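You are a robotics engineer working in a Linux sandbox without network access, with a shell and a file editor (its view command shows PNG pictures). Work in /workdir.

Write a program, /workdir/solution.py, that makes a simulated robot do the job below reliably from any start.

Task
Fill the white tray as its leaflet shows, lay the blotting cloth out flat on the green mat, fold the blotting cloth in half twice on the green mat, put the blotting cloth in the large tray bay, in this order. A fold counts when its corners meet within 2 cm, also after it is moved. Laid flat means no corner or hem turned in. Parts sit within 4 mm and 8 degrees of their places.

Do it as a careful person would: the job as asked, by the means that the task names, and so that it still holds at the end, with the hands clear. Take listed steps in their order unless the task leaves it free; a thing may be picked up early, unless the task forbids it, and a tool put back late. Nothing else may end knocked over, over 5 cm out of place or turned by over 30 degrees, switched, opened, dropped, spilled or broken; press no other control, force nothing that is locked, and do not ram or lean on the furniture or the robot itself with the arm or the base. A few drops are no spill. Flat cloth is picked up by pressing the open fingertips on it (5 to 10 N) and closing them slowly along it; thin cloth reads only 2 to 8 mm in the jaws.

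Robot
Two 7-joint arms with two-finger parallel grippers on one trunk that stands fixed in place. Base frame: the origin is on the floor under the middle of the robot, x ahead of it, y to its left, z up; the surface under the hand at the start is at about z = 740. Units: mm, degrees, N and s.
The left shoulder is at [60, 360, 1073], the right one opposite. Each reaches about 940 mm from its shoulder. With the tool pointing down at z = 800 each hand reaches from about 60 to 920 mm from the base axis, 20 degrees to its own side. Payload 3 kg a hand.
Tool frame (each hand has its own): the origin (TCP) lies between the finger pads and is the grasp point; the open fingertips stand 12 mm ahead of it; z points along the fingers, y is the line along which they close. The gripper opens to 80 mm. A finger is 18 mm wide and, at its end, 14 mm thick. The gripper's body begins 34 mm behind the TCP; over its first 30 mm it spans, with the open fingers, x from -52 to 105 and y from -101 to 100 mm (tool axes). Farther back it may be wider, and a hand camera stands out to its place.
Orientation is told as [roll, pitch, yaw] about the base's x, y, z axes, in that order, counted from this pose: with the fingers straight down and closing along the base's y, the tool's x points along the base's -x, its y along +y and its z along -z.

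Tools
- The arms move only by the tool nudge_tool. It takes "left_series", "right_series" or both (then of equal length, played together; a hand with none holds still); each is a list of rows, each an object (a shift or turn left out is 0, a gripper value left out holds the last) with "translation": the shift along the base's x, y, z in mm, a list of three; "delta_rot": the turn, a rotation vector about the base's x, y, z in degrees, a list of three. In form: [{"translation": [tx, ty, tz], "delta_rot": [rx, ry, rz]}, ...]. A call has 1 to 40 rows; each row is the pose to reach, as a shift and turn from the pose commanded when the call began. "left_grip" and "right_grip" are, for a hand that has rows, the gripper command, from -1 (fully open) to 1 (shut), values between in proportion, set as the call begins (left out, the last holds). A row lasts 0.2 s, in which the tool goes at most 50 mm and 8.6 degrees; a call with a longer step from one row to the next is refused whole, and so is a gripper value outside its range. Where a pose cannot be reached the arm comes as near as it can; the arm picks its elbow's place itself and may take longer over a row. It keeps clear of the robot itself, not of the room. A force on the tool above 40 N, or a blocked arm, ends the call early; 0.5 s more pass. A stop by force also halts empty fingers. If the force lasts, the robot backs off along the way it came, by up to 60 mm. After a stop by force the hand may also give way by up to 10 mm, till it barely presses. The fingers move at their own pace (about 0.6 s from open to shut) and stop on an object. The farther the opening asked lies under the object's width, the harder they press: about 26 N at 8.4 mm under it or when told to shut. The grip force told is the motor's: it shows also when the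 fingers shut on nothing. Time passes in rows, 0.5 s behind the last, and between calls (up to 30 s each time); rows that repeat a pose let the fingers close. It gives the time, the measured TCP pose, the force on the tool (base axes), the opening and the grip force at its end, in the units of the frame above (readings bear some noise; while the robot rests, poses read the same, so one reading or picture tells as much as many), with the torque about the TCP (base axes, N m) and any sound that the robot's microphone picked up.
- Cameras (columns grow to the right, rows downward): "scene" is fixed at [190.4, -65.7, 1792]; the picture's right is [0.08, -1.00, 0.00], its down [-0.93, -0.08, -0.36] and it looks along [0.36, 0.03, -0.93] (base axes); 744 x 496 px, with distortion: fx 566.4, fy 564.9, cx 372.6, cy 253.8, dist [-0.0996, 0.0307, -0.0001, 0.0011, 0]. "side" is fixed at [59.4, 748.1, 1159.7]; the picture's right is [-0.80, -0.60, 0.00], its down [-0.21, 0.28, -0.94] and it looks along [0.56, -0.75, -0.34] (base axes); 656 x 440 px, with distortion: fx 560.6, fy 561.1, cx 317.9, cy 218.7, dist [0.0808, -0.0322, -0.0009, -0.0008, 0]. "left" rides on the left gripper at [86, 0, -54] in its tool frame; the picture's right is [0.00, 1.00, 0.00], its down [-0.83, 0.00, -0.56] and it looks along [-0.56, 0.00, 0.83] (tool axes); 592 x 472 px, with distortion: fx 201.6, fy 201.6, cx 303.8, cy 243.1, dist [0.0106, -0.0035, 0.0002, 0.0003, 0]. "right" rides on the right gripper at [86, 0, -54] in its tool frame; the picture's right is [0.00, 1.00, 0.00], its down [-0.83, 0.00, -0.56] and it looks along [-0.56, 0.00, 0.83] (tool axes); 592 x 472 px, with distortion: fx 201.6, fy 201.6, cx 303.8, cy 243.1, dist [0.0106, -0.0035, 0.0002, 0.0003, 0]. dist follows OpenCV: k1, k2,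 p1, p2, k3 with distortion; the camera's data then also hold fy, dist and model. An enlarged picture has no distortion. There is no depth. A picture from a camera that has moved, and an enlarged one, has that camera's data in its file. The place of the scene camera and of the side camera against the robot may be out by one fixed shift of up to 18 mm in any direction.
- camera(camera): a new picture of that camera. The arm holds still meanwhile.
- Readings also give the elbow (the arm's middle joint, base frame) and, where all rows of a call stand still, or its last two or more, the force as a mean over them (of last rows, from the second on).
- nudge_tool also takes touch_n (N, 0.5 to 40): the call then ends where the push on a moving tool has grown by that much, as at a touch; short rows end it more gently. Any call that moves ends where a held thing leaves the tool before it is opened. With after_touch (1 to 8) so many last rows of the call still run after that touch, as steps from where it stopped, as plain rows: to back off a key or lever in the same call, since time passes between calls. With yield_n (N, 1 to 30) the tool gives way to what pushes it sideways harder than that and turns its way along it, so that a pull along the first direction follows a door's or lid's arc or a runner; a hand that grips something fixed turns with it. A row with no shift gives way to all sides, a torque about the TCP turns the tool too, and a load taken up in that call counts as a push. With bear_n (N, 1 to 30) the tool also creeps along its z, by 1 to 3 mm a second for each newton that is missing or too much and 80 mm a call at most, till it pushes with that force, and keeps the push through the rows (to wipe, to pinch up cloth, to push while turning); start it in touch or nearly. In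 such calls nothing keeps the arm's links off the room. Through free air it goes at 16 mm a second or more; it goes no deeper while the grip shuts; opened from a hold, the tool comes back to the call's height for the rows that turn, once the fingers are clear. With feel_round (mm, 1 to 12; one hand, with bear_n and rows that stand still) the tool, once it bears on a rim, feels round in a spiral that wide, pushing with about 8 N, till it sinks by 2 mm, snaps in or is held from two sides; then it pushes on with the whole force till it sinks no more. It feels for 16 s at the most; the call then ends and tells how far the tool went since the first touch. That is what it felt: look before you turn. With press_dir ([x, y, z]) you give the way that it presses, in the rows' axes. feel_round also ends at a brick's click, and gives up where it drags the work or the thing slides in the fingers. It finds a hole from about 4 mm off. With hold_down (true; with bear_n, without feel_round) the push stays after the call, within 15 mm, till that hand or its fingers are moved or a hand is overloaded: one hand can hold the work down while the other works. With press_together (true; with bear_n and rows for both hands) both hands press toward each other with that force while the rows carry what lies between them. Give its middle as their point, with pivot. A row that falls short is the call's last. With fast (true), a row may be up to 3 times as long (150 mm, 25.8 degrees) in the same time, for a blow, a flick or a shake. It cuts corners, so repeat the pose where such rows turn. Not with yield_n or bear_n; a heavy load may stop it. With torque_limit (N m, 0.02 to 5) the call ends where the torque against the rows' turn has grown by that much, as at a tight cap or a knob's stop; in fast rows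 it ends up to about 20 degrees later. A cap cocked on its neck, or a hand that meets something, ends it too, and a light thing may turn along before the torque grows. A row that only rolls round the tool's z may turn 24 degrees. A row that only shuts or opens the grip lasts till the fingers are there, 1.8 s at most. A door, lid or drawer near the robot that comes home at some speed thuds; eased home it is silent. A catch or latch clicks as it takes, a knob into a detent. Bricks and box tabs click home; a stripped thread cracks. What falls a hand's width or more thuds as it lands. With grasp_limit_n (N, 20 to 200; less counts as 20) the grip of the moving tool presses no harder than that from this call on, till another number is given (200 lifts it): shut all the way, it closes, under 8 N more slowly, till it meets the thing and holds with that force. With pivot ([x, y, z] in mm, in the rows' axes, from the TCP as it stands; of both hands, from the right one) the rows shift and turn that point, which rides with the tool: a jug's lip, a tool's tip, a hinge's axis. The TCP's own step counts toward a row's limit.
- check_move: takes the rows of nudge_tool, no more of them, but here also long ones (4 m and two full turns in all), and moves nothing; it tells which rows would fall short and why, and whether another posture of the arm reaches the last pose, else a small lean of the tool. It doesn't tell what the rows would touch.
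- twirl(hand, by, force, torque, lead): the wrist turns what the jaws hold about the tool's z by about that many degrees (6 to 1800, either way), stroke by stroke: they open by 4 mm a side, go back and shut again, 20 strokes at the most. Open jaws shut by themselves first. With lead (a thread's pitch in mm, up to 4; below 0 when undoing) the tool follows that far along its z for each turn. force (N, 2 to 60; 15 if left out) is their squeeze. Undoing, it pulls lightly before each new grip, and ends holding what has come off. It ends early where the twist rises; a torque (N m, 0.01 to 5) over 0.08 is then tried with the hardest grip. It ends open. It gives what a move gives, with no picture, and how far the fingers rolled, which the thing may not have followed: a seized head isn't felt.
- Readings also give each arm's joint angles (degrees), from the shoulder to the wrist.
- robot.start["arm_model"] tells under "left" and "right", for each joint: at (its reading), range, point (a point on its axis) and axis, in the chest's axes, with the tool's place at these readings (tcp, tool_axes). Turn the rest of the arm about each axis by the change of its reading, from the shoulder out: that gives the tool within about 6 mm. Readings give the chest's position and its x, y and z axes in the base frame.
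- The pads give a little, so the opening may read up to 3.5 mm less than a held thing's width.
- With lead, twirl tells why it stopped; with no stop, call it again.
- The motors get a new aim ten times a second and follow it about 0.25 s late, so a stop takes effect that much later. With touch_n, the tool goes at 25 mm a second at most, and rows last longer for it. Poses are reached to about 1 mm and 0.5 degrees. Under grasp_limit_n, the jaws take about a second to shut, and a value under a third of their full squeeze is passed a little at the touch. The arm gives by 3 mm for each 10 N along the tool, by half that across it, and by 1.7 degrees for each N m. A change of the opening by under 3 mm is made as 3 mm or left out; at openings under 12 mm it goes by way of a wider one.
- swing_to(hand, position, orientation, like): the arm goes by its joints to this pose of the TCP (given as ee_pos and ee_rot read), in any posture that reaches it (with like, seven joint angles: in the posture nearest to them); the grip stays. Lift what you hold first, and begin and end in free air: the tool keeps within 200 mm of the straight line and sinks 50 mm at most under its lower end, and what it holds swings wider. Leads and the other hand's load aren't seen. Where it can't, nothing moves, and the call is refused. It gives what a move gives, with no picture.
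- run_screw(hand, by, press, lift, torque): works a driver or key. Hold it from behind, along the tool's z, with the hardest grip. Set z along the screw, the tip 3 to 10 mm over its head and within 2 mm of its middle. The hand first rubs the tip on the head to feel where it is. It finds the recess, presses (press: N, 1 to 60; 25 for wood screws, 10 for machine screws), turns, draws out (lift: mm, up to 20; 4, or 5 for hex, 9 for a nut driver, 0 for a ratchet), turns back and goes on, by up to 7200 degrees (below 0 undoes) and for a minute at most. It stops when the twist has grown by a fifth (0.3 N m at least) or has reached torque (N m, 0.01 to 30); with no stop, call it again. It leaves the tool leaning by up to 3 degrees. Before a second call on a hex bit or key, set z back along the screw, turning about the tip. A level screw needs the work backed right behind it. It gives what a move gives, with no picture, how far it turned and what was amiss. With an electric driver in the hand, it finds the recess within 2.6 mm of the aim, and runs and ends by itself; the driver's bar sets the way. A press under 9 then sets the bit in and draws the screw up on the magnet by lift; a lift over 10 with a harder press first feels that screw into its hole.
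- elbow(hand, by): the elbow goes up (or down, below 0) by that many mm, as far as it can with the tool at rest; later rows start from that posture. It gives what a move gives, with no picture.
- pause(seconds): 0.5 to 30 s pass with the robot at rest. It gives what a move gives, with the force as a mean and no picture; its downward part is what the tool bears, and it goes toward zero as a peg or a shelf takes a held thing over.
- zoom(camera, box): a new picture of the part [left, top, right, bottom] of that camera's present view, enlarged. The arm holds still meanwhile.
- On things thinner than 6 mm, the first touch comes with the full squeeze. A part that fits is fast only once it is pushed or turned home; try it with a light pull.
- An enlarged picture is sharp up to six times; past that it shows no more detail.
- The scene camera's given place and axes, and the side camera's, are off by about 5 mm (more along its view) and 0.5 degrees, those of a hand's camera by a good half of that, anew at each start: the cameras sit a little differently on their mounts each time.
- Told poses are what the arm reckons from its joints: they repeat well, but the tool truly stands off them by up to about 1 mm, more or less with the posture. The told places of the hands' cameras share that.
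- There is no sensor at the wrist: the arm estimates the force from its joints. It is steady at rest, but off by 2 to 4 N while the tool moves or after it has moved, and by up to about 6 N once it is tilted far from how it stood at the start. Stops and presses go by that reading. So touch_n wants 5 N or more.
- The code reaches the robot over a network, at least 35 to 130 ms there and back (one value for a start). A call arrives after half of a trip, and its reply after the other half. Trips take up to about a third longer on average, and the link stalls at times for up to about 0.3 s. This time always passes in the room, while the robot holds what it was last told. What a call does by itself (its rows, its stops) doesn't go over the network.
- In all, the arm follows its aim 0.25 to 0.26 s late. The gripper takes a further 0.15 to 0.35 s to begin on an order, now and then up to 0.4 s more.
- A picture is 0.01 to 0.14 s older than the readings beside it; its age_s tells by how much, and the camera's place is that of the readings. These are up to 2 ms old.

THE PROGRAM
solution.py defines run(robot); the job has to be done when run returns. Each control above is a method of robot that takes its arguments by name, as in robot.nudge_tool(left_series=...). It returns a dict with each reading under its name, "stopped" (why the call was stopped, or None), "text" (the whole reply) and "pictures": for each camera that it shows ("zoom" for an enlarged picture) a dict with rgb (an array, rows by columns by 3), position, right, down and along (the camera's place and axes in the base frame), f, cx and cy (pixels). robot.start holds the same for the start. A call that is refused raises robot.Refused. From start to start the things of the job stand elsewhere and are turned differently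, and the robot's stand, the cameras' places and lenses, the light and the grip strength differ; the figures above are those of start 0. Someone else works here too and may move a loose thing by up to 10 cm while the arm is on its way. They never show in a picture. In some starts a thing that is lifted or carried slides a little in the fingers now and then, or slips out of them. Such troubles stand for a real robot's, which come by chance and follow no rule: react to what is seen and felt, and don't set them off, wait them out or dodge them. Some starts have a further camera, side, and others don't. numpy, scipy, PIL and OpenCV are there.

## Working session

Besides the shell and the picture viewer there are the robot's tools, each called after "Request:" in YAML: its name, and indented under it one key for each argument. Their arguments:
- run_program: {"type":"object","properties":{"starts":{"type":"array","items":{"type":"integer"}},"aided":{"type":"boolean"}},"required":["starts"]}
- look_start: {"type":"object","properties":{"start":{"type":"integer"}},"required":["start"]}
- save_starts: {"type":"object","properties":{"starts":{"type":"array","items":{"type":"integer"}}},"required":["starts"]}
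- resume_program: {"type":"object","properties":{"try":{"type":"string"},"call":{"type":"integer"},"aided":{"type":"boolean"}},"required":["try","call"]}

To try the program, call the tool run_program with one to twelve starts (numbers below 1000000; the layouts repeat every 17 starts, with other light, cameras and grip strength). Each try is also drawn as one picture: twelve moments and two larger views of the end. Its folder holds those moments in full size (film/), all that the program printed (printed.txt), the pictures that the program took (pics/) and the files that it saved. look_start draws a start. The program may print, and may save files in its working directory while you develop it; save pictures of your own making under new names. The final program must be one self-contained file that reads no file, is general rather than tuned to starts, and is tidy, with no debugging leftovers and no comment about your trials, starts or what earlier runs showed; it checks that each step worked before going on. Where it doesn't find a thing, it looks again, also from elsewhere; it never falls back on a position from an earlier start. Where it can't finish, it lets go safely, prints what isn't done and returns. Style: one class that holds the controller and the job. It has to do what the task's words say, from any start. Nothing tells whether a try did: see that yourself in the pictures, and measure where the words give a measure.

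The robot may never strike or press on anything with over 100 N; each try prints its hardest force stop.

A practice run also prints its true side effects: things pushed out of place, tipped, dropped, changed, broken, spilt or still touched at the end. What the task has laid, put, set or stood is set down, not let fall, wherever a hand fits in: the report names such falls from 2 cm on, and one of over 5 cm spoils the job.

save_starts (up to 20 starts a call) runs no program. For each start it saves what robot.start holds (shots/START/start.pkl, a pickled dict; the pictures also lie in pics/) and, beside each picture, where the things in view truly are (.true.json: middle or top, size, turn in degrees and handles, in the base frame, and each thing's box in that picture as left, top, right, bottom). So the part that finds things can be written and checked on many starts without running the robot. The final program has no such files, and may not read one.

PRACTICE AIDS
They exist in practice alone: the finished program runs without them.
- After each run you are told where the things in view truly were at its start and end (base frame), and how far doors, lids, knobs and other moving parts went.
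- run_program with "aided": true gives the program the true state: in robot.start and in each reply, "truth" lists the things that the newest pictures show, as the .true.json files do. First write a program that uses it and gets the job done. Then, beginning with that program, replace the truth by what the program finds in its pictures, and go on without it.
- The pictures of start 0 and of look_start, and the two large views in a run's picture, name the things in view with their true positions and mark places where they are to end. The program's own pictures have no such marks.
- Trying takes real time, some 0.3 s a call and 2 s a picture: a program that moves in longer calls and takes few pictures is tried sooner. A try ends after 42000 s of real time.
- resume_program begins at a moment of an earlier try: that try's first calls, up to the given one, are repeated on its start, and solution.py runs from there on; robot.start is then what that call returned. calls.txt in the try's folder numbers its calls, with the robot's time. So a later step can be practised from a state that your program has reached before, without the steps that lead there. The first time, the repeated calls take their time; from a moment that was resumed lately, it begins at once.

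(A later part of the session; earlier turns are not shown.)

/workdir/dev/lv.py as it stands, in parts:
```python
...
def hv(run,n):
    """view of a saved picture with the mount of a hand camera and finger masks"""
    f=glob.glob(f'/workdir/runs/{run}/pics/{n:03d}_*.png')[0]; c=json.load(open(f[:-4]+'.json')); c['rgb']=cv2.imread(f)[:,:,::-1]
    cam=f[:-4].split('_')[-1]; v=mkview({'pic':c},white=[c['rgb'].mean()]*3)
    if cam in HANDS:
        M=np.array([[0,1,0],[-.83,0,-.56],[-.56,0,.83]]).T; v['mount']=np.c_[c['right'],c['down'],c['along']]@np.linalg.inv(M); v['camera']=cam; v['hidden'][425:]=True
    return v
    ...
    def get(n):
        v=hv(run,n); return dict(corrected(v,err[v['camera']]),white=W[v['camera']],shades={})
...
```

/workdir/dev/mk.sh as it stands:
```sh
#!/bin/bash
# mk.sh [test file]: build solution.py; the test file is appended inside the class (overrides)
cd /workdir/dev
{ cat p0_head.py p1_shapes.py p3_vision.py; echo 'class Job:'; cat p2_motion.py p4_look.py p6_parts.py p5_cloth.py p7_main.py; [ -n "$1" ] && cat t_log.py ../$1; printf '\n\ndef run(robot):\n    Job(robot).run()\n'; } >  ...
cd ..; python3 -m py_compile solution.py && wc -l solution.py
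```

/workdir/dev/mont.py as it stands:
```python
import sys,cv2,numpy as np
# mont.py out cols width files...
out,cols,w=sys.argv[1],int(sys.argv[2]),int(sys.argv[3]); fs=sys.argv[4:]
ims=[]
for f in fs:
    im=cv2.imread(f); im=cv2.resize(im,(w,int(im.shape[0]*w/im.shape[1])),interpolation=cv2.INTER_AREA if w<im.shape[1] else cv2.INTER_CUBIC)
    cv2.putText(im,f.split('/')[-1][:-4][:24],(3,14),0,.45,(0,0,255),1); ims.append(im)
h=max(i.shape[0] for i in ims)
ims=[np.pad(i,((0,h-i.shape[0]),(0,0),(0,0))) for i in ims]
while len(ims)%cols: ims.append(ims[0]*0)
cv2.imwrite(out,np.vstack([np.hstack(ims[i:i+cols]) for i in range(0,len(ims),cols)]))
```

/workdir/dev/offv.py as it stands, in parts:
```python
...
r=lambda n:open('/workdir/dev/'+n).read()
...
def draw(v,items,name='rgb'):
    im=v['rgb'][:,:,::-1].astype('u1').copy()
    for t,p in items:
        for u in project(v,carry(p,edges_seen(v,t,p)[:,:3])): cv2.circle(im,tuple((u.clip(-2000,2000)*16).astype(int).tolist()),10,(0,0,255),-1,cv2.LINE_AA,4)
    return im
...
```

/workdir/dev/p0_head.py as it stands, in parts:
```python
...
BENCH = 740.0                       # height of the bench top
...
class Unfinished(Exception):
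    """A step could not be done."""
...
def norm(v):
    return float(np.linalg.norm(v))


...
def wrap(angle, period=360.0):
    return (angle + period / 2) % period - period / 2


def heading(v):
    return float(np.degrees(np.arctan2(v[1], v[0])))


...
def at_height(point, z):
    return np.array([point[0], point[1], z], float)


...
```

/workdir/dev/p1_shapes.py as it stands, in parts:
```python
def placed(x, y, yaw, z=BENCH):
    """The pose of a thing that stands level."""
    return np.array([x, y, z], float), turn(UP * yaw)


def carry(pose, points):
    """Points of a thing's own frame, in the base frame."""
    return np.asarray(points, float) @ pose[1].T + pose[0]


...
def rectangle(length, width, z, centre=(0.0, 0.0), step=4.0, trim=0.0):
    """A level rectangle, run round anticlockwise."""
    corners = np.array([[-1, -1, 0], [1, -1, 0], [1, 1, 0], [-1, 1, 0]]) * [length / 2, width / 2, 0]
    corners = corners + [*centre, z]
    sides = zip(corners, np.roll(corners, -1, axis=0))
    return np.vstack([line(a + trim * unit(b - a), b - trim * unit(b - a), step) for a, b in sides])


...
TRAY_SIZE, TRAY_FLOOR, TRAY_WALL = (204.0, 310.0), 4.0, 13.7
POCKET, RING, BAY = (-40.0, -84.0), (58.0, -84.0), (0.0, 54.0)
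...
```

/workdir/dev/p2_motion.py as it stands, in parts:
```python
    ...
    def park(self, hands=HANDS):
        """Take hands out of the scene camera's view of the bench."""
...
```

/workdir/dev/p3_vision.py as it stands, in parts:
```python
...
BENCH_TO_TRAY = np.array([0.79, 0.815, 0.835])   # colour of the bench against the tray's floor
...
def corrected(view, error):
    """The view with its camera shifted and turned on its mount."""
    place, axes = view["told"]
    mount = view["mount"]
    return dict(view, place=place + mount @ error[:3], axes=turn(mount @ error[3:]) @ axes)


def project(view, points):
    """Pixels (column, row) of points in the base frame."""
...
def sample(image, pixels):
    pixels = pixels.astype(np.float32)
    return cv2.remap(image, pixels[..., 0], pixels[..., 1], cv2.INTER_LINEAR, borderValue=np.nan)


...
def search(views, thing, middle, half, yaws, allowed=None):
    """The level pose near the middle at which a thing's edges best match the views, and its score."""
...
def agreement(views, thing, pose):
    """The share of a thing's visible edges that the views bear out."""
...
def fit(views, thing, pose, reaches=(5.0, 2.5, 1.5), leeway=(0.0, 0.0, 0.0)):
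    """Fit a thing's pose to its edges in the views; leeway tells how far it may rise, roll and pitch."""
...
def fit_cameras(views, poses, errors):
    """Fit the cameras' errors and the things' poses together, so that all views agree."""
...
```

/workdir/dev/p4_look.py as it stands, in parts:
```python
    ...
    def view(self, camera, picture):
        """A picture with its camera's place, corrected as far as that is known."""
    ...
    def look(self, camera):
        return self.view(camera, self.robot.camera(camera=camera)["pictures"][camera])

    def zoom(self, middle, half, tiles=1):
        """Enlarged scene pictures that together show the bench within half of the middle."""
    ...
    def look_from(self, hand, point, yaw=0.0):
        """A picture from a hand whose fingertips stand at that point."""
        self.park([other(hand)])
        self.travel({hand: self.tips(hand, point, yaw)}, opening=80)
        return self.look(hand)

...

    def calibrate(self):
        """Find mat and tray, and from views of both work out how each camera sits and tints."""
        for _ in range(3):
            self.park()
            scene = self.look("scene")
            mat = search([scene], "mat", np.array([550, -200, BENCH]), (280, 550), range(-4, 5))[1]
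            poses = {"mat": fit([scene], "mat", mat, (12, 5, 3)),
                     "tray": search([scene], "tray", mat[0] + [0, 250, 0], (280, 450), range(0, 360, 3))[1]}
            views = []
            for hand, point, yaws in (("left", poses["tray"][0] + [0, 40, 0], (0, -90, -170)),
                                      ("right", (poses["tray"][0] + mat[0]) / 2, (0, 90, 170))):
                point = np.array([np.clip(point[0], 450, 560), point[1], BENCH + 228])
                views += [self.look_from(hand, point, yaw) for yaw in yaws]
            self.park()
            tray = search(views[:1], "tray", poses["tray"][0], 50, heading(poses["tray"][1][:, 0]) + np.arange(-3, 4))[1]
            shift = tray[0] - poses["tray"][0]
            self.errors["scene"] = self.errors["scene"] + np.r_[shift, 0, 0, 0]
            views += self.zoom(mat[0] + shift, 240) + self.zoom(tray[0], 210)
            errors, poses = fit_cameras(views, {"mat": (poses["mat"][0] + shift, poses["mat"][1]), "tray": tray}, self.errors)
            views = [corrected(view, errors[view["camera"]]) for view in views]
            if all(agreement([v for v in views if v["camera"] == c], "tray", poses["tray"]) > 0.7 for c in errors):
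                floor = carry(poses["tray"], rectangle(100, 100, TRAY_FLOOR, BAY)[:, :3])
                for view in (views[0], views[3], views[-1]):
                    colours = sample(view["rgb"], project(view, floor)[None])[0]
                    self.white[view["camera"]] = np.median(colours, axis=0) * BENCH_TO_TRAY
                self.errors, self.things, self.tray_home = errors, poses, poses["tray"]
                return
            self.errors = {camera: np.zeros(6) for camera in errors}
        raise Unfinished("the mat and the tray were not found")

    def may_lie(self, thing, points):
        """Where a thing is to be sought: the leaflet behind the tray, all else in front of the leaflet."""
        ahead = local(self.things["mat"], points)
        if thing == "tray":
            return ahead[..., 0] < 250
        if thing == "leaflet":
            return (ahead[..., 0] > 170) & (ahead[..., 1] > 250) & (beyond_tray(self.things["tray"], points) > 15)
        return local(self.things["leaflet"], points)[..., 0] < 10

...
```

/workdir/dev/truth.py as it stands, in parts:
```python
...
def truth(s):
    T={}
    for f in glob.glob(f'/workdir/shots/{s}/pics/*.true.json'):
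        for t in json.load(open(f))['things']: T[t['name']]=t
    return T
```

```bash
cd /workdir && cat dev/p5_cloth.py dev/t_f3.py dev/t_log.py; cat /tmp/c2.py; cat dev/lv.py
```

```text
    # ---------------------------------------------------------------- holding cloth

    def tips(self, hand, point, yaw, opening=0.0, lean=(0.0, 0.0)):
        """The pose that puts the fingertips at a point, leaning outward if the reach demands it."""
        rot = self.leaned(hand, point + UP * TIP, yaw, lean, spare=8.0)[1]
        tcp = point - TIP * rot[:, 2]
        return tcp + UP * (point[2] - lowest((tcp, rot), opening)[0]), rot

    def level_tips(self, hand, point, yaw, opening):
        """As tips, but with both fingertips at one height: the hand leans only across its jaws."""
        for pitch in sorted(range(-30, 31, 2), key=abs):
            rot = tool_rot(yaw, pitch * toward(yaw)[:2])
            tcp = point - TIP * rot[:, 2]
            pose = tcp + UP * (point[2] - lowest((tcp, rot), opening)[0]), rot
            if self.spare_reach(hand, pose) > 4:
                break
        return pose

    def press_on_cloth(self, poses, opening, depth):
        """Bring open fingertips over their poses, see that the cloth is still there, and press them down."""
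        for hand, (point, rot) in poses.items():
            if not self.travel({hand: (point + UP * 24, rot)}, opening=opening):
                raise Unfinished("the hands did not get to the cloth")
        for hand in poses:
            self.check_cloth(hand)
        self.move({h: (point - UP * depth, rot) for h, (point, rot) in poses.items()}, step=7)

    def shut_on_cloth(self, hands):
        self.grip(hands, 0)
        self.grip(hands, 0)
        if not self.holds_cloth(hands):
            raise Unfinished("the cloth was not caught")

    def pinch_line(self, right, left):
        """Pinch one layer of cloth with both hands, near the ends of a line across it."""
        along = unit(left - right)
        poses = {"right": self.level_tips("right", right + along * PINCH_SIDE, heading(along), PINCH),
                 "left": self.level_tips("left", left - along * PINCH_SIDE, heading(-along), PINCH)}
        self.press_on_cloth(poses, PINCH, 3.5)
        self.shut_on_cloth(HANDS)

    def holds_cloth(self, hands):
        return all(self.width(hand) > 0.8 for hand in hands)

    def carry_cloth(self, steps):
        """Lead the hands through poses, step by step, and check that they still hold the cloth."""
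        hands = list(steps[0])
        self.play({h: [step[h] for step in steps] for h in hands})
        if not self.holds_cloth(hands):
            raise Unfinished("the cloth left the fingers")
        if any(norm(self.pose(h)[0] - steps[-1][h][0]) > 8 for h in hands):
            raise Unfinished("the arms could not follow the cloth's way")

    def pair(self, middle, angle, span, lean=(0.0, 0.0)):
        """Both hands on a level line of that heading, the left one ahead, their cameras outward."""
        half = toward(angle) * span / 2
        return {"left": self.tips("left", middle + half, angle + 180),
                "right": self.tips("right", middle - half, angle, lean=lean)}

    @staticmethod
    def laying_way(hang, drag, last=7.0):
        """Way (ahead, up) of the fingertips that lays down cloth hanging from them, its far end at 0.

        The end touches down earlier and is dragged to its place, which keeps its hem from turning in.
        """
        count = int((hang + drag) / 10)
        way = [(-drag - 20, hang + 48), (-drag - 16, hang + 34), (-drag - 9, hang + 21)]
        return way + [((hang + 4) * k - drag * (1 - k) ** 2, last + (hang + 12 - last) * (1 - k))
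                      for k in np.arange(count + 1) / count]

    # ---------------------------------------------------------------- laying the cloth out

    def cloth_place(self):
        """Middle of the flat cloth on the mat: at easy reach, and as far left as the tray allows."""
        mat = self.things["mat"]
        tray = local(mat, carry(self.things["tray"], SOLIDS["tray"]))
        left = np.clip(tray[:, 1].min() - 32, CLOTH + 8 - MAT_SIZE[1] / 2, MAT_SIZE[1] / 2 - 15)
        room = (MAT_SIZE[0] - CLOTH) / 2 - 16
        return carry(mat, [np.clip(500 - mat[0][0], -room, room), left - CLOTH / 2, 0])

    def lay_out(self, right, left):
        """Lift the cloth by the edge between two corners and lay it on the mat, away from the robot."""
        angle = heading(left - right)
        inward = toward(angle + 90) * (PINCH / 2 + 5)
        self.pinch_line(right + inward, left + inward)
        hang, span = CLOTH - PINCH - 5, CLOTH - 2 * PINCH_SIDE + 2
        held = {h: at_height(carry(self.aim[h], [0, 0, TIP]), BENCH + 6) for h in HANDS}
        first_span, forward = norm(held["left"] - held["right"]), max(0.0, 510 - held["right"][0])
        lean, steps = np.array([5, 18]) * (angle < 45), []
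        for k in ease(np.arange(1, 25) / 24):
            turned, width = angle + (90 - angle) * k, first_span + (span - first_span) * min(1, 3 * k)
            middle = held["right"] + toward(turned) * width / 2 + [forward * k, 0, (hang + 85) * k]
            steps.append(self.pair(middle, turned, width, lean * min(1, 6 * k, 2 - 2 * k)))
        self.carry_cloth(steps)
        self.raise_elbows()
        ahead, beside = self.things["mat"][1].T[:2]
        square, touch = heading(beside), self.cloth_place() - ahead * CLOTH / 2
        way = [touch + ahead * s + UP * z for s, z in self.laying_way(hang, min(100.0, touch[0] - 290))]
        over = at_height(way[0], middle[2])
        self.carry_cloth([self.pair(middle + (over - middle) * [k ** 2, k, k], 90 + (square - 90) * k, span)
                          for k in ease(np.arange(1, 25) / 24)])
        self.raise_elbows()
        self.carry_cloth([self.pair(point, square, span) for point in [(over + way[0]) / 2] + way])
        self.shift(HANDS, -UP * 8, 4)
        self.grip(HANDS, PINCH, 3)
        self.move({h: (self.aim[h][0] + ahead * 12 + beside * out, self.aim[h][1])
                   for h, out in zip(HANDS, (5, -5))}, 5)
        self.shift(HANDS, UP * 50, 15)

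    # ---------------------------------------------------------------- folding

    @staticmethod
    def end_grasp(edge, along):
        """The pose that takes both layers at a strip's end: one finger on them, one on the mat beyond."""
        tilt = np.degrees(1.15 / (END_PINCH + 14.5))
        return edge + along * (END_PINCH / 2 - 4) + UP * TIP, tool_rot(heading(along) + 270, along[:2] * tilt)

    def strip_place(self, middle, beside):
        """Where the middle of the strip's open edge is to lie, so that a hand fits at its left end."""
        mat, ahead, points = self.things["mat"], np.cross(beside, UP), self.obstacles()
        nearest = max(410.0, mat[0][0] - MAT_SIZE[0] / 2 + 55)

        def cost(place):
            left, right = place + beside * (CLOTH / 2 + 4), place - beside * (CLOTH / 2 + 4)
            gap = min(beyond_tray(self.things["tray"], line(left, left + ahead * CLOTH / 2)[:, :3]).min() - 3,
                      clearance(self.end_grasp(left + ahead * CLOTH / 4, -beside), END_PINCH, points))
            over = -MAT_SIZE[1] / 2 - local(mat, right)[1]
            return (5 * max(0, 6 - gap) + max(0, over + 25) * 0.3 + max(0, over + 8)
                    + 0.05 * abs((place - middle) @ beside) + 0.08 * abs(place[0] - nearest - 10))

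        return min((middle + ahead * (x - middle[0]) + beside * y
                    for x in nearest + np.arange(-20, 51, 10) for y in range(-40, 31, 2)), key=cost)

    def fold_across(self):
        """First fold: both hands lift the cloth's middle line and lay it down away from the robot."""
        near_left, near_right, far_right, far_left = self.corners(self.cloth)
        left, right = (near_left + far_left) / 2, (near_right + far_right) / 2
        angle = heading(left - right)
        left, right = self.edge_point(left, toward(angle)), self.edge_point(right, -toward(angle))
        self.pinch_line(right, left)
        middle, span = (left + right) / 2, norm(left - right) - 2 * PINCH_SIDE
        hang, (ahead, beside) = (CLOTH - PINCH) / 2, self.things["mat"][1].T[:2]
        place, square = self.strip_place(middle, beside), heading(beside)
        way = [place + ahead * s + UP * z for s, z in self.laying_way(hang, 20, 9) + [(hang + 10, 6)]]
        rise = way[0] - middle
        self.carry_cloth([self.pair(middle + rise * [k ** 3, k ** 3, k] + UP * 6 * (1 - k),
                                    angle + (square - angle) * k ** 3, span) for k in ease(np.arange(1, 15) / 14)]
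                         + [self.pair(point, square, span) for point in way])
        self.grip(HANDS, 24, 3)
        self.move({h: [(self.aim[h][0] + ahead * s + UP * z, self.aim[h][1]) for s, z in ((18, 8), (30, 45))]
                   for h in HANDS}, 12)

    def take_end(self, hand, edge, along):
        """Take both layers at the strip's end: the finger on the mat pushes them against the other."""
        self.press_on_cloth({hand: self.end_grasp(edge, along)}, END_PINCH, 5)
        point, rot = self.aim[hand]
        self.play({hand: [(point + along * (END_PINCH / 2 - 2) * k, rot) for k in (0.1, 0.45, 0.8, 1, 1, 1)]},
                  0, grasp_limit_n=40)
        self.shut_on_cloth([hand])

    # ---------------------------------------------------------------- putting the cloth away

    def put_away(self):
        """Take the packet by its open corner, where all four layers end, and lay it in the bay."""
        hand, depth, hang, tray = "right", 24.0, 170.0, self.things["tray"]
        _, corner, _, opposite = self.corners(self.cloth)
        inward = unit(opposite - corner)
        yaw, spot = heading(inward), corner + inward * depth
        self.press_on_cloth({hand: (spot + UP * TIP, tool_rot(yaw))}, 80, 1)
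        self.shut_on_cloth([hand])
        self.carry_cloth([{hand: self.tips(hand, spot + inward * 80 * k * k + UP * (4 + (hang + 75) * k), yaw)}
                          for k in ease(np.arange(1, 17) / 16)])
        bay, parts, options = carry(tray, [*BAY, TRAY_FLOOR]), self.obstacles("tray"), []
        for angle in heading(tray[1][:, 0]) + np.array([45, 135, 225, 315]):
            end, touch = bay - toward(angle) * (95 - depth), bay + toward(angle) * 100
            pose = self.tips(hand, end + UP * 6, angle)
            roll = abs(self.roll(hand, end, angle))
            options.append((abs(wrap(angle - yaw)) + 10 * max(0, roll - 130)
                            + 30 * norm(yaw_and_lean(pose[1])[1])
                            + 50 * max(0, 8 - clearance(pose, 60, parts)), angle, end, touch))
        _, angle, end, touch = min(options, key=lambda option: option[0])
        over = self.tips(hand, at_height(touch, BENCH + hang + 79), angle)
        steps = [{hand: pose} for pose in self.between(hand, self.aim[hand], over, ease(np.arange(1, 21) / 20))]
        steps += [{hand: self.tips(hand, touch + UP * (hang + z), angle)} for z in (65, 45, 28, 20)]
        self.carry_cloth(steps)
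        self.carry_cloth([{hand: self.tips(hand, touch + (end - touch) * k + UP * (6 + (hang + 14) * (1 - k) ** 1.25), angle)}
                          for k in np.arange(1, 21) / 20])
        self.grip([hand], 64, 4)
        self.shift([hand], UP * 45, 15)
        self.grip([hand], 0)
        self.move({hand: [self.tips(hand, end + toward(angle) * s + UP * z, angle)
                          for s, z in ((50, 40), (50, 7), (-22, 6), (-22, 50))]}, 8)
    def fold_over(self):
        V=self.V; hand='right'
        nl,nr,fr,fl=self.corners(self.cloth); left,right=(nl+fl)/2,(nr+fr)/2; along=unit(right-left); yaw=heading(along)+270
        left,right=self.edge_point(left,-along),self.edge_point(right,along)
        self.take_end(hand,left,along); print('w',self.width(hand))
        start=left+along*(END_PINCH-6)+UP*4; held=END_PINCH-4; L=norm(right-left)
        if V['mode']=='F':
            end=right-along*(held+V['back'])+UP*V['low']; d=norm((end-start)[:2]); h=V['arc']
            way=[(0,4),(3,14),(h*.4,h*.62),(h*.8,h*.92),(h*1.3,h),(d-h*1.1,h),(d-h*.55,h*.8),(d-8,V['low']+10),(d,V['low'])]
            self.carry_cloth([{hand:p} for p in self.route(hand,[self.tips(hand,at_height(start+along*s,BENCH+z),yaw) for s,z in way],10)])
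            p,r=self.aim[hand]
            self.play({hand:[(p+along*V['go']*k,r) for k in (.2,.6,1,1,1,1)]},V['open'],grasp_limit_n=40)
            self.shift([hand],UP*50,12)
        else:
            hang=L-held; free=left+along*90
            way=[free+along*s+UP*z for s,z in self.laying_way(hang,60)]
            half=L/2-held; way=[w for w in way if w[2]-BENCH>half+4]
            rise=way[0]-start
            self.carry_cloth([{hand:self.tips(hand,start+rise*[k,k,k]+along*60*np.sin(np.pi*k),yaw)} for k in ease(np.arange(1,21)/20)]+[{hand:self.tips(hand,w,yaw)} for w in way])
            o=cloth_outline(self.zoom(free,130),free,150); keep,self.cloth=self.cloth,o; got=self.edge_point(free,-along); print('free',round((got-free)@along)); self.cloth=keep
            a=way[-1]; end=got+along*(held+V['back'])+UP*V['low']
            self.carry_cloth([{hand:self.tips(hand,a+(end-a)*[k**.8,k**.8,k**1.2],yaw)} for k in np.arange(1,15)/14])
            p,r=self.aim[hand]
            self.play({hand:[(p-along*V['go']*k,r) for k in (.2,.6,1,1,1,1)]},V['open'],grasp_limit_n=40)
            self.shift([hand],UP*50,12)
        return (left+right)/2
    def run(self):
        import traceback
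        g=np.random.default_rng(); c=lambda *a:a[g.integers(len(a))]
        self.V=dict(mode='F',arc=45,low=8,back=2,open=70,go=24); print(*self.V.values())
        try:
            self.calibrate(); self.survey('tray','leaflet','rest',*PLACES); self.see_cloth(); self.make_room(); self.survey('tray')
            K=self.corners(self.see_cloth()); self.lay_out(K[1],K[2]); self.see_cloth(self.cloth_place()); self.rep('flat')
            self.fold_across(); self.see_cloth(self.cloth_place()); self.rep('strip')
            self.see_cloth(self.fold_over()); self.rep('packet')
        except Exception as e:
            print(traceback.format_exc()[-400:] if not isinstance(e,Unfinished) else e)
    NM={'tray':'build-up tray','plate':'welled mixing plate','cup':'rinsing cup','brush':'build-up brush','rest':'wooden brush rest','cloth':'blotting cloth'}
    def tr(self):
        return {t['name']:t for t in self.robot.camera(camera='scene').get('truth',[])}
    def wrap_log(self,name,f):
        g=getattr(self,name)
        def w(*a,**k):
            r=g(*a,**k); m=f(r,*a,**k)
            if m: print(m)
            return r
        setattr(self,name,w)
    def log_parts(self):
        np.set_printoptions(suppress=True,precision=1)
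        def err(t):
            T=self.tr().get(self.NM[t]); p=self.things[t]
            return None if T is None else (local(p,T['centre'])-[0,0,{'plate':7.5,'cup':25}.get(t,0)]).round(1).tolist()
        self.wrap_log('measure_brush',lambda r:(e:=err('brush')) and norm(e)>1.3 and f"mb {e}")
        self.wrap_log('rake',lambda r,t,*a:f"rake {t} {r}")
        self.wrap_log('plan',lambda r,t,p:f"plan {t} none" if r is None else t=='brush' and f"plan {r[0][0]} s{-(r[2][0]-[0,0,8])@r[2][1][:,0]:.0f} lean{yaw_and_lean(r[1][1])[1].round().tolist()}")
        def off(r,t):
            p=chain(inverse(self.things['tray']),self.things[t])[0]-PLACES[t]
            return (1.5<norm(p[:2])<30) and f"off {t} {p.round(1).tolist()} err {err(t)}"
        self.wrap_log('misplaced',off)
    def end_parts(self):
        T=self.tr(); tr=T['build-up tray']; tr=placed(*tr['centre'][:2],tr['yaw'])
        print('END',[(local(tr,T[self.NM[k]]['centre'])-PLACES[k]-[0,0,{'plate':7.5,'cup':25}.get(k,0)]).round().astype(int).tolist() for k in PLACES if self.NM[k] in T],self.state['time_s'])
    def rep(self,tag):
        """truth of the cloth after see_cloth"""
        import pickle
        t=self.tr().get('blotting cloth'); C=np.array(t['own_corners'],float); D=np.linalg.norm(C[:,None]-C,axis=2); K=np.array(self.corners(self.cloth))
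        self.kept=getattr(self,'kept',[])+[(tag,self.cloth,t)]; pickle.dump((self.kept,self.things,self.errors,self.white),open('kept.pkl','wb'))
        I=lambda a:str(np.round(a).astype(int).tolist()).replace(' ','')
        seen=I([norm(K[i]-K[i-1]) for i in range(4)])
        if tag=='flat': print(tag,t['lies_open'],seen,round(area(self.cloth)/270**2,3),'z',t['top_z'])
        elif tag=='strip': print(tag,I(C[0]-C[3]) if D[0,3]<D[0,1] else I(C[0]-C[1]),I(C[1]-C[2]) if D[0,3]<D[0,1] else I(C[3]-C[2]),seen)
        else: print(tag,round(D.max()),I(C-[*C.mean(0)[:2],BENCH]),seen,t['top_z'])
exec(open('/workdir/dev/lv.py').read())
np.set_printoptions(suppress=True,precision=2)
for run in sys.argv[1:]:
    T=truth(int(run.split('start')[1])%17); t0=time.time()
    ns=sorted(int(f.split('/')[-1][:3]) for f in glob.glob(f'/workdir/runs/{run}/pics/*.png') if not f.split('/')[-1].startswith('000'))
    scene=hv(run,ns[0]); views=[hv(run,n) for n in ns[1:9]]
    told = search([scene], "mat", np.array([550, -200, BENCH]), (280, 550), range(-4, 5))[1]
    told = fit([scene], "mat", told, (12, 6, 3, 2), leeway=(20,0,0)); middle=at_height(told[0],BENCH)
    mat = fit(views[3:6],"mat",search(views[3:4], "mat", middle, 50, range(-2,3))[1])
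    sc,tray = search(views[:1], "tray", middle+[-20,280,0], 160, range(0,360,2))
    E={c:np.zeros(6) for c in ('scene','left','right')}; E['scene'][:3]=mat[0]-told[0]; e0=E['scene'][:3].copy()
    errors, poses = fit_cameras(views, {"mat": mat, "tray": tray}, E)
    V = [corrected(view, errors[view["camera"]]) for view in views]; tr=T['build-up tray']
    ring=carry(poses['tray'],rectangle(204+50,310+50,0)[:,:3]); ring=ring[local(poses['mat'],ring)[:,1]>215]
    def med(v,p): return np.nanmedian(sample(v['rgb'],project(v,p)[None])[0],axis=0)
    fl=carry(poses['tray'],rectangle(100,100,4,BAY)[:,:3])
    def bench(v):
        c=sample(v['rgb'],project(v,ring)[None])[0]; c=c[np.isfinite(c[:,0])]; return np.median(c[c[:,0]>.8*c[:,1]],axis=0)
    print(run,round(sc,2),e0.round(),errors['scene'][:3].round(),(poses['tray'][0][:2]-tr['centre'][:2]).round(1),round(wrap(heading(poses['tray'][1][:,0])-tr['yaw']),1),[round(agreement([v for v in V if v['camera']==c],'tray',poses['tray']),2).item() for c in E],*[bench(v)/med(v,fl)/BENCH_TO_TRAY for v in (V[0],V[3],V[-1])],round(time.time()-t0))
# offline: rebuild views of a run from its saved pictures (uncorrected cameras)
exec(open('/workdir/dev/offv.py').read())
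import json,glob
def pv(run,n,white=None):
    f=glob.glob(f'/workdir/runs/{run}/pics/{n:03d}_*.png')[0]; c=json.load(open(f[:-4]+'.json')); c['rgb']=cv2.imread(f)[:,:,::-1]
    return mkview({'pic':c},white=white or [c['rgb'].mean()]*3)
def hv(run,n):
    """view of a saved picture with the mount of a hand camera and finger masks"""
    f=glob.glob(f'/workdir/runs/{run}/pics/{n:03d}_*.png')[0]; c=json.load(open(f[:-4]+'.json')); c['rgb']=cv2.imread(f)[:,:,::-1]
    cam=f[:-4].split('_')[-1]; v=mkview({'pic':c},white=[c['rgb'].mean()]*3)
    if cam in HANDS:
        M=np.array([[0,1,0],[-.83,0,-.56],[-.56,0,.83]]).T; v['mount']=np.c_[c['right'],c['down'],c['along']]@np.linalg.inv(M); v['camera']=cam; v['hidden'][425:]=True
    return v
def calib(run,tray,mat):
    ns=sorted(int(f.split('/')[-1][:3]) for f in glob.glob(f'/workdir/runs/{run}/pics/*.png') if not f.split('/')[-1].startswith('000'))
    V=[hv(run,n) for n in ns[1:9]]
    err,P=fit_cameras(V,{'mat':placed(*mat,0),'tray':placed(*tray)},{c:np.zeros(6) for c in ('scene','left','right')}); W={}
    for v in (V[0],V[3],V[-1]):
        v=corrected(v,err[v['camera']]); W[v['camera']]=np.median(sample(v['rgb'],project(v,carry(P['tray'],rectangle(100,100,4,BAY)[:,:3]))[None])[0],axis=0)*BENCH_TO_TRAY
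    def get(n):
        v=hv(run,n); return dict(corrected(v,err[v['camera']]),white=W[v['camera']],shades={})
    return get
```

```bash
cd /workdir && ls runs/041_start8/pics | head -30 && python3 dev/mont.py /tmp/m.png 3 500 runs/041_start8/pics/00[1-6]_*.png
```

```text
000_left.json
000_left.png
000_right.json
000_right.png
000_scene.json
000_scene.png
000_side.json
000_side.png
002_scene.json
002_scene.png
004_left.json
004_left.png
007_left.json
007_left.png
009_left.json
009_left.png
013_right.json
013_right.png
016_right.json
016_right.png
018_right.json
018_right.png
021_zoom.json
021_zoom.png
022_zoom.json
022_zoom.png
023_zoom.json
023_zoom.png
024_zoom.json
024_zoom.png
```

View /tmp/m.png

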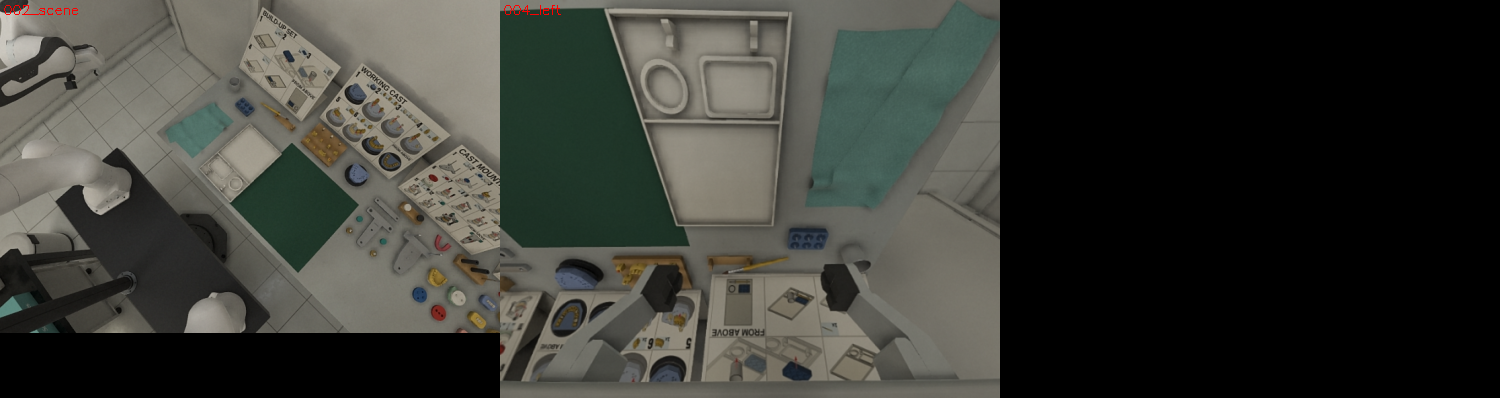

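```bash
cd /workdir && python3 /tmp/c2.py 041_start8 042_start0; cat dev/offv.py; python3 - <<'E'
exec(open('/workdir/dev/lv.py').read())
T=truth(8); print({k:(v['centre'],v.get('yaw')) for k,v in T.items() if 'tray' in k or 'mat' in k})
E
```

```text
041_start8 0.25 [ -1. -20.  -1.] [ 19. -30.   4.] [55.  52.5] 90.5 [0.5, 0.45, 0.44] [1.29 1.25 1.21] [1.19 1.15 1.13] [1.2  1.16 1.13] 3
042_start0 0.51 [-10. -22. -18.] [  2. -16. -15.] [-0.5  0. ] -0.2 [0.91, 0.97, 0.88] [0.83 0.83 0.81] [0.87 0.87 0.86] [0.9  0.88 0.87] 3
import sys,pickle,time,numpy as np
sys.path.insert(0,'/workdir/dev')
r=lambda n:open('/workdir/dev/'+n).read()
exec(r('p0_head.py')+r('p1_shapes.py')+r('p3_vision.py'))
from truth import truth
from base import rot_of
NAMES={'tray':'build-up tray','plate':'welled mixing plate','cup':'rinsing cup','brush':'build-up brush','rest':'wooden brush rest','leaflet':'build-up tray leaflet'}
SURVEY=(1,2,3,5,6,7,8,9,10,13,15,16)
def mkview(d,hand=None,white=(1,1,1)):
    c=d['pic']; axes=np.c_[c['right'],c['down'],c['along']]
    v=dict(rgb=c['rgb'].astype('f4'),told=(np.array(c['position']),axes),mount=np.eye(3),lens=c.get('dist') if c.get('dist') is not None else np.zeros(5),
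      focal=np.array([c['f'],c.get('fy') or c['f']]),centre=np.array([c['cx'],c['cy']]),white=np.array(white),hidden=np.zeros(c['rgb'].shape[:2],bool),camera=hand or 'scene',shades={})
    v=corrected(v,np.zeros(6))
    if hand:
        s=d['state']; P=np.array(s[hand+'_ee_pos']),rot_of(s[hand+'_ee_rot']); v['mount']=P[1]; m=np.zeros(c['rgb'].shape[:2],'u1')
        B=gripper_boxes(s[hand+'_width'])
        for sg in(1,-1):
            pts=np.array([[x,y*sg,z] for lo,hi in B[:3] for x in(lo[0],hi[0]) for y in(lo[1],hi[1]) for z in(lo[2],hi[2])])
            cv2.fillConvexPoly(m,cv2.convexHull(project(v,carry(P,pts)).astype('i4')),1)
        m[425:]=1; v['hidden']=m>0
    return v
def draw(v,items,name='rgb'):
    im=v['rgb'][:,:,::-1].astype('u1').copy()
    for t,p in items:
        for u in project(v,carry(p,edges_seen(v,t,p)[:,:3])): cv2.circle(im,tuple((u.clip(-2000,2000)*16).astype(int).tolist()),10,(0,0,255),-1,cv2.LINE_AA,4)
    return im
def load(s):
    D=pickle.load(open(f'/workdir/runs/005_start{s}/survey.pkl','rb')); err,P=pickle.load(open(f'/tmp/cal{s}_6.pkl','rb')); V={}; W={}
    for n in ['scene','l0','r0']+list(D):
        v=mkview(D[n],{'l':'left','r':'right'}.get(n[0])); v=corrected(v,err[v['camera']])
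        if v['camera'] not in W: W[v['camera']]=np.median(sample(v['rgb'],project(v,carry(P['tray'],rectangle(100,100,4,BAY)[:,:3]))[None])[0],axis=0)*[.79,.815,.835]
        v['white']=W[v['camera']]; V[n]=v
    T=truth(s)
    for d in D.values():
        tr=d['truth']; T.update(tr if isinstance(tr,dict) else {t['name']:t for t in tr})
    return V,P,TTraceback (most recent call last):
  File "<stdin>", line 2, in <module>
KeyError: 'centre'
```

```bash
cd /workdir && python3 - <<'E'
exec(open('/workdir/dev/lv.py').read())
np.set_printoptions(suppress=True,precision=2)
T=truth(8); print({k:v for k,v in T.items() if k=='build-up tray'})
run='041_start8'
scene=hv(run,2); views=[hv(run,n) for n in (4,7,9,13,16,18)]
told = search([scene], "mat", np.array([550, -200, BENCH]), (280, 550), range(-4, 5))[1]; print(told[0])
tr=T['build-up tray']
for v in views:
    for half in (160,30):
        sc,tray = search([v], "tray", at_height(told[0],BENCH)+[-20,280,0] if half==160 else at_height(tr['centre'],BENCH), half, range(0,360,2))
        p=fit([v],'tray',tray,(8,5,3))
        print(v['camera'],half,round(sc,2),tray[0][:2],heading(tray[1][:,0]).__round__(),round(agreement([v],'tray',p),2))
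E
```

```text
{'build-up tray': {'name': 'build-up tray', 'centre': [520.0, 41.0, 752.0], 'size': [204.0, 310.0, 25.0], 'yaw': -91.0, 'tilt': 0, 'foot_top_z': [740.0, 765.0], 'box': [25, 117, 232, 287]}}
[ 556. -240.  740.]
left 160 0.25 [576.  86.] 0 0.32
left 30 0.19 [518.  33.] -90 0.37
left 160 0.28 [572.  92.] 0 0.31
left 30 0.22 [498.  39.] -90 0.33
left 160 0.29 [574.  96.] 0 0.32
left 30 0.23 [520.  45.] -90 0.41
right 160 0.37 [518.  42.] -90 0.49
right 30 0.34 [518.  43.] -90 0.49
right 160 0.34 [522.  42.] -90 0.61
right 30 0.33 [522.  43.] -90 0.61
right 160 0.36 [524.  46.] -90 0.39
right 30 0.35 [524.  45.] -90 0.39
```

```bash
cd /workdir && python3 - <<'E'
exec(open('/workdir/dev/lv.py').read())
np.set_printoptions(suppress=True,precision=2)
run='041_start8'
views=[hv(run,n) for n in (4,13)]
p=placed(520,41,-91)
cv2.imwrite('/tmp/m.png',np.hstack([draw(v,[('tray',p)]) for v in views]))
E
cat runs/041_start8/printed.txt | head; cat runs/041_start8/pics/004_left.json
```

```text
mb [-0.1, 1.7, -3.2]
plan l s-0 lean[4.0, 0.0]
Trying again: the brush left the fingers.
plan l s-10 lean[18.0, 0.0]
Trying again: the brush was not caught.
plan l s0 lean[18.0, 1.0]
Trying again: something lies in the way to the brush.
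plan r s0 lean[18.0, 1.0]
END [[1, -1, 0], [0, 0, 0], [-1, 0, 0]] 241.2
{"position": [435.4, 102.3, 1034.4], "right": [0.001, 1.0, -0.0004], "down": [0.8283, -0.0006, 0.5603], "along": [0.5603, -0.0009, -0.8283], "f": 201.6, "cx": 303.8, "cy": 243.1, "fy": 201.6, "dist": [0.0106, -0.0035, 0.0002, 0.0003, 0], "model": "radial", "age_s": 0.048}
```

View /tmp/m.png

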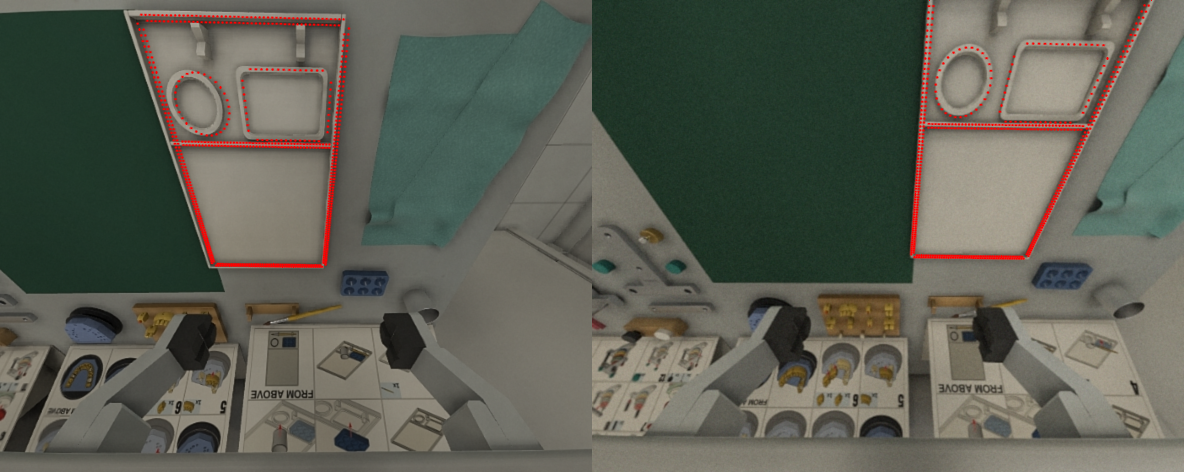

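```bash
cd /workdir && cat > /tmp/c3.py <<'E'
exec(open('/workdir/dev/lv.py').read())
np.set_printoptions(suppress=True,precision=2)
for run in sys.argv[1:]:
    T=truth(int(run.split('start')[1])%17); t0=time.time()
    ns=sorted(int(f.split('/')[-1][:3]) for f in glob.glob(f'/workdir/runs/{run}/pics/*.png') if not f.split('/')[-1].startswith('000'))
    scene=hv(run,ns[0]); views=[hv(run,n) for n in ns[1:9]]
    told = search([scene], "mat", np.array([550, -200, BENCH]), (280, 550), range(-4, 5))[1]
    told = fit([scene], "mat", told, (12, 6, 3, 2), leeway=(20,0,0)); middle=at_height(told[0],BENCH)
    mat = fit(views[3:6],"mat",search(views[3:4], "mat", middle, 50, range(-2,3))[1])
    E={c:np.zeros(6) for c in ('scene','left','right')}; E['scene'][:3]=mat[0]-told[0]; e0=E['scene'][:3].copy()
    errors, poses = fit_cameras(views, {"mat": mat}, E)
    V = [corrected(view, errors[view["camera"]]) for view in views]; tr=T['build-up tray']
    res=[search([v], "tray", middle+[-20,280,0], 160, range(0,360,2)) for v in (V[0],V[3],V[-1])]
    sc,tray=max(res,key=lambda r:r[0]); poses['tray']=tray
    errors, poses = fit_cameras(views, poses, errors)
    V = [corrected(view, errors[view["camera"]]) for view in views]; tr=T['build-up tray']
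    print(run,[(round(s,2),round(norm(p[0][:2]-tr['centre'][:2]))) for s,p in res],errors['left'][:3].round(),(poses['tray'][0][:2]-tr['centre'][:2]).round(1),round(wrap(heading(poses['tray'][1][:,0])-tr['yaw']),1),[round(agreement([v for v in V if v['camera']==c],'tray',poses['tray']),2).item() for c in E],round(time.time()-t0))
E
python3 /tmp/c3.py $(ls -d runs/04[012]_start* runs/039_start* | xargs -n1 basename)
```

```text
039_start1 [(0.58, 1), (0.54, 1), (0.51, 1)] [0. 1. 3.] [-0.3 -1.2] 0.0 [1.0, 1.0, 0.9] 5
039_start15 [(0.57, 0), (0.51, 2), (0.5, 0)] [1. 2. 0.] [0.  0.3] 0.9 [0.96, 0.97, 0.97] 5
039_start3 [(0.66, 1), (0.62, 1), (0.6, 1)] [ 0. -1.  3.] [0.5 0.2] 0.3 [1.0, 1.0, 0.92] 5
039_start6 [(0.62, 0), (0.56, 0), (0.53, 0)] [ 3.  1. -2.] [ 0.  -0.4] -0.4 [0.97, 0.98, 0.93] 5
039_start7 [(0.67, 0), (0.61, 0), (0.66, 0)] [ 3.  2. -3.] [ 0.1 -0.5] 0.5 [1.0, 0.98, 0.91] 5
040_start23 [(0.55, 1), (0.47, 1), (0.47, 1)] [-2.  2.  1.] [0.4 0.3] -0.0 [1.0, 0.96, 0.98] 6
040_start32 [(0.65, 1), (0.54, 3), (0.64, 1)] [-3.  4.  3.] [ 0.7 -0.4] 0.6 [1.0, 0.98, 0.82] 5
041_start13 [(0.67, 1), (0.62, 3), (0.64, 1)] [ 3.  1. -2.] [0.4 0.4] 0.5 [1.0, 0.97, 0.84] 5
041_start23 [(0.53, 1), (0.49, 2), (0.5, 1)] [-2.  3.  1.] [0.5 0.3] -0.1 [1.0, 0.97, 0.97] 5
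041_start3 [(0.65, 1), (0.62, 1), (0.59, 1)] [-0. -1.  3.] [0.4 0.1] 0.3 [1.0, 0.99, 0.92] 5
041_start5 [(0.56, 1), (0.46, 1), (0.59, 1)] [-1.  1. -3.] [ 0.8 -0.3] -0.4 [1.0, 0.97, 0.88] 5
041_start7 [(0.68, 0), (0.62, 0), (0.67, 0)] [ 2.  2. -3.] [ 0.1 -0.5] 0.4 [1.0, 0.99, 0.93] 5
041_start8 [(0.21, 79), (0.3, 8), (0.59, 3)] [-1.  3.  7.] [0.3 0.4] 0.4 [1.0, 0.98, 0.91] 6
042_start0 [(0.56, 1), (0.49, 1), (0.55, 1)] [ 3. -0. -2.] [-0.5  0. ] -0.2 [0.91, 0.97, 0.88] 5
```

```bash
cd /workdir && python3 - <<'E'
s=open('dev/p4_look.py').read()
a=s.index('    def calibrate(self):'); b=s.index('    def may_lie')
new='''    def calibrate(self):
        """Find mat and tray, and from views of both work out how each camera sits and tints."""
        for aside in (290, 170, 420, 290):
            self.park()
            self.errors = {camera: np.zeros(6) for camera in self.errors}
            scene = [self.look("scene")]
            told = search(scene, "mat", np.array([550, -200, BENCH]), (280, 550), range(-4, 5))[1]
            told = fit(scene, "mat", told, (12, 6, 3, 2), leeway=(20, 0, 0))[0]
            middle, views = np.array([np.clip(told[0] - 20, 450, 560), told[1], BENCH]), []
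            for hand, y, yaws in (("left", aside + 20, (0, -90, -170)), ("right", 130, (0, 90, 170))):
                views += [self.look_from(hand, middle + [0, y, 228], yaw) for yaw in yaws]
            self.park()
            mat = fit(views[3:], "mat", search(views[3:4], "mat", at_height(told, BENCH), 50, range(-2, 3))[1])
            self.errors["scene"][:3] = mat[0] - told
            beside = mat[0] + [-20, aside, 0]
            views += self.zoom(mat[0], 240) + self.zoom(beside, 250)
            errors, poses = fit_cameras(views, {"mat": mat}, self.errors)
            chosen = views[0], views[3], views[-1]
            poses["tray"] = max((search([corrected(view, errors[view["camera"]])], "tray", beside, 160, range(0, 360, 2))
                                 for view in chosen), key=lambda found: found[0])[1]
            errors, poses = fit_cameras(views, poses, errors)
            chosen = [corrected(view, errors[view["camera"]]) for view in chosen]
            if all(agreement([view], "tray", poses["tray"]) > 0.68 for view in chosen):
                floor = carry(poses["tray"], rectangle(100, 100, TRAY_FLOOR, BAY)[:, :3])
                for view in chosen:
                    colours = sample(view["rgb"], project(view, floor)[None])[0]
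                    self.white[view["camera"]] = np.nanmedian(colours, axis=0) * BENCH_TO_TRAY
                self.errors, self.things, self.tray_home = errors, poses, poses["tray"]
                return
        raise Unfinished("the mat and the tray were not found")

'''
open('dev/p4_look.py','w').write(s[:a]+new+s[b:])
E
bash dev/mk.sh dev/t_f3.py
```

```text
1334 solution.py
```

Request:
run_program:
  starts: [0]
  aided: true

```text
start 0: the program ran to its end; ended at 190 s after 92 calls; force stops 0; side effects: none; picture: runs/043_start0/film.png
truly, at the start (base frame, mm): build-up tray middle [523.0, 42.0, 752.0], turned 110.0 degrees; welled mixing plate middle [729.0, 245.0, 747.0], turned 1.0 degrees; rinsing cup middle [709.0, 353.0, 765.0], turned -118.0 degrees; build-up brush middle [740.0, 14.0, 763.0], turned -89.0 degrees; blotting cloth middle [522.0, 296.0, 742.0], its own corners [[376.0, 333.0, 741.0], [398.0, 206.0, 741.0], [655.0, 198.0, 741.0], [606.0, 227.0, 752.0]], 59% lying open; green mat top [555.0, -255.0, 740.0], turned -90.0 degrees; large tray bay top [472.0, 24.0, 744.0], turned 110.0 degrees; premolar section middle [800.0, -103.0, 762.0], turned -90.0 degrees; premolar die middle [800.0, -144.0, 760.0], turned -90.0 degrees; wooden brush rest middle [739.0, 27.0, 752.0], turned -89.0 degrees; incisor section middle [801.0, -186.0, 763.0], turned -90.0 degrees; molar die middle [800.0, -228.0, 760.0], turned -90.0 degrees; double molar section middle [845.0, -102.0, 762.0], turned -90.0 degrees; canine die middle [845.0, -144.0, 760.0], turned -90.0 degrees; single molar section middle [845.0, -186.0, 762.0], turned -90.0 degrees
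truly, at the end (base frame, mm): build-up tray middle [522.0, 34.0, 752.0], turned 110.0 degrees; welled mixing plate middle [729.0, 245.0, 747.0], turned 1.0 degrees; rinsing cup middle [709.0, 353.0, 765.0], turned -118.0 degrees; build-up brush middle [740.0, 14.0, 763.0], turned -89.0 degrees; blotting cloth middle [494.0, -349.0, 746.0], its own corners [[429.0, -405.0, 742.0], [431.0, -415.0, 741.0], [425.0, -409.0, 746.0], [454.0, -425.0, 741.0]], 26% lying open; green mat top [555.0, -255.0, 740.0], turned -90.0 degrees; large tray bay top [472.0, 16.0, 744.0], turned 110.0 degrees
F 45 8 2 70 24
cloth share 0.71
flat 0.9 [246,263,271,263] 0.926 z 762.0
cloth share 0.9
strip [-2,9,2] [24,8,-3] [147,269,134,276]
cloth share 0.78
w 3.0
packet 33 [[-6,8,2],[-4,-2,1],[-10,4,6],[19,-12,1]] [142,128,145,124] 775.0
```

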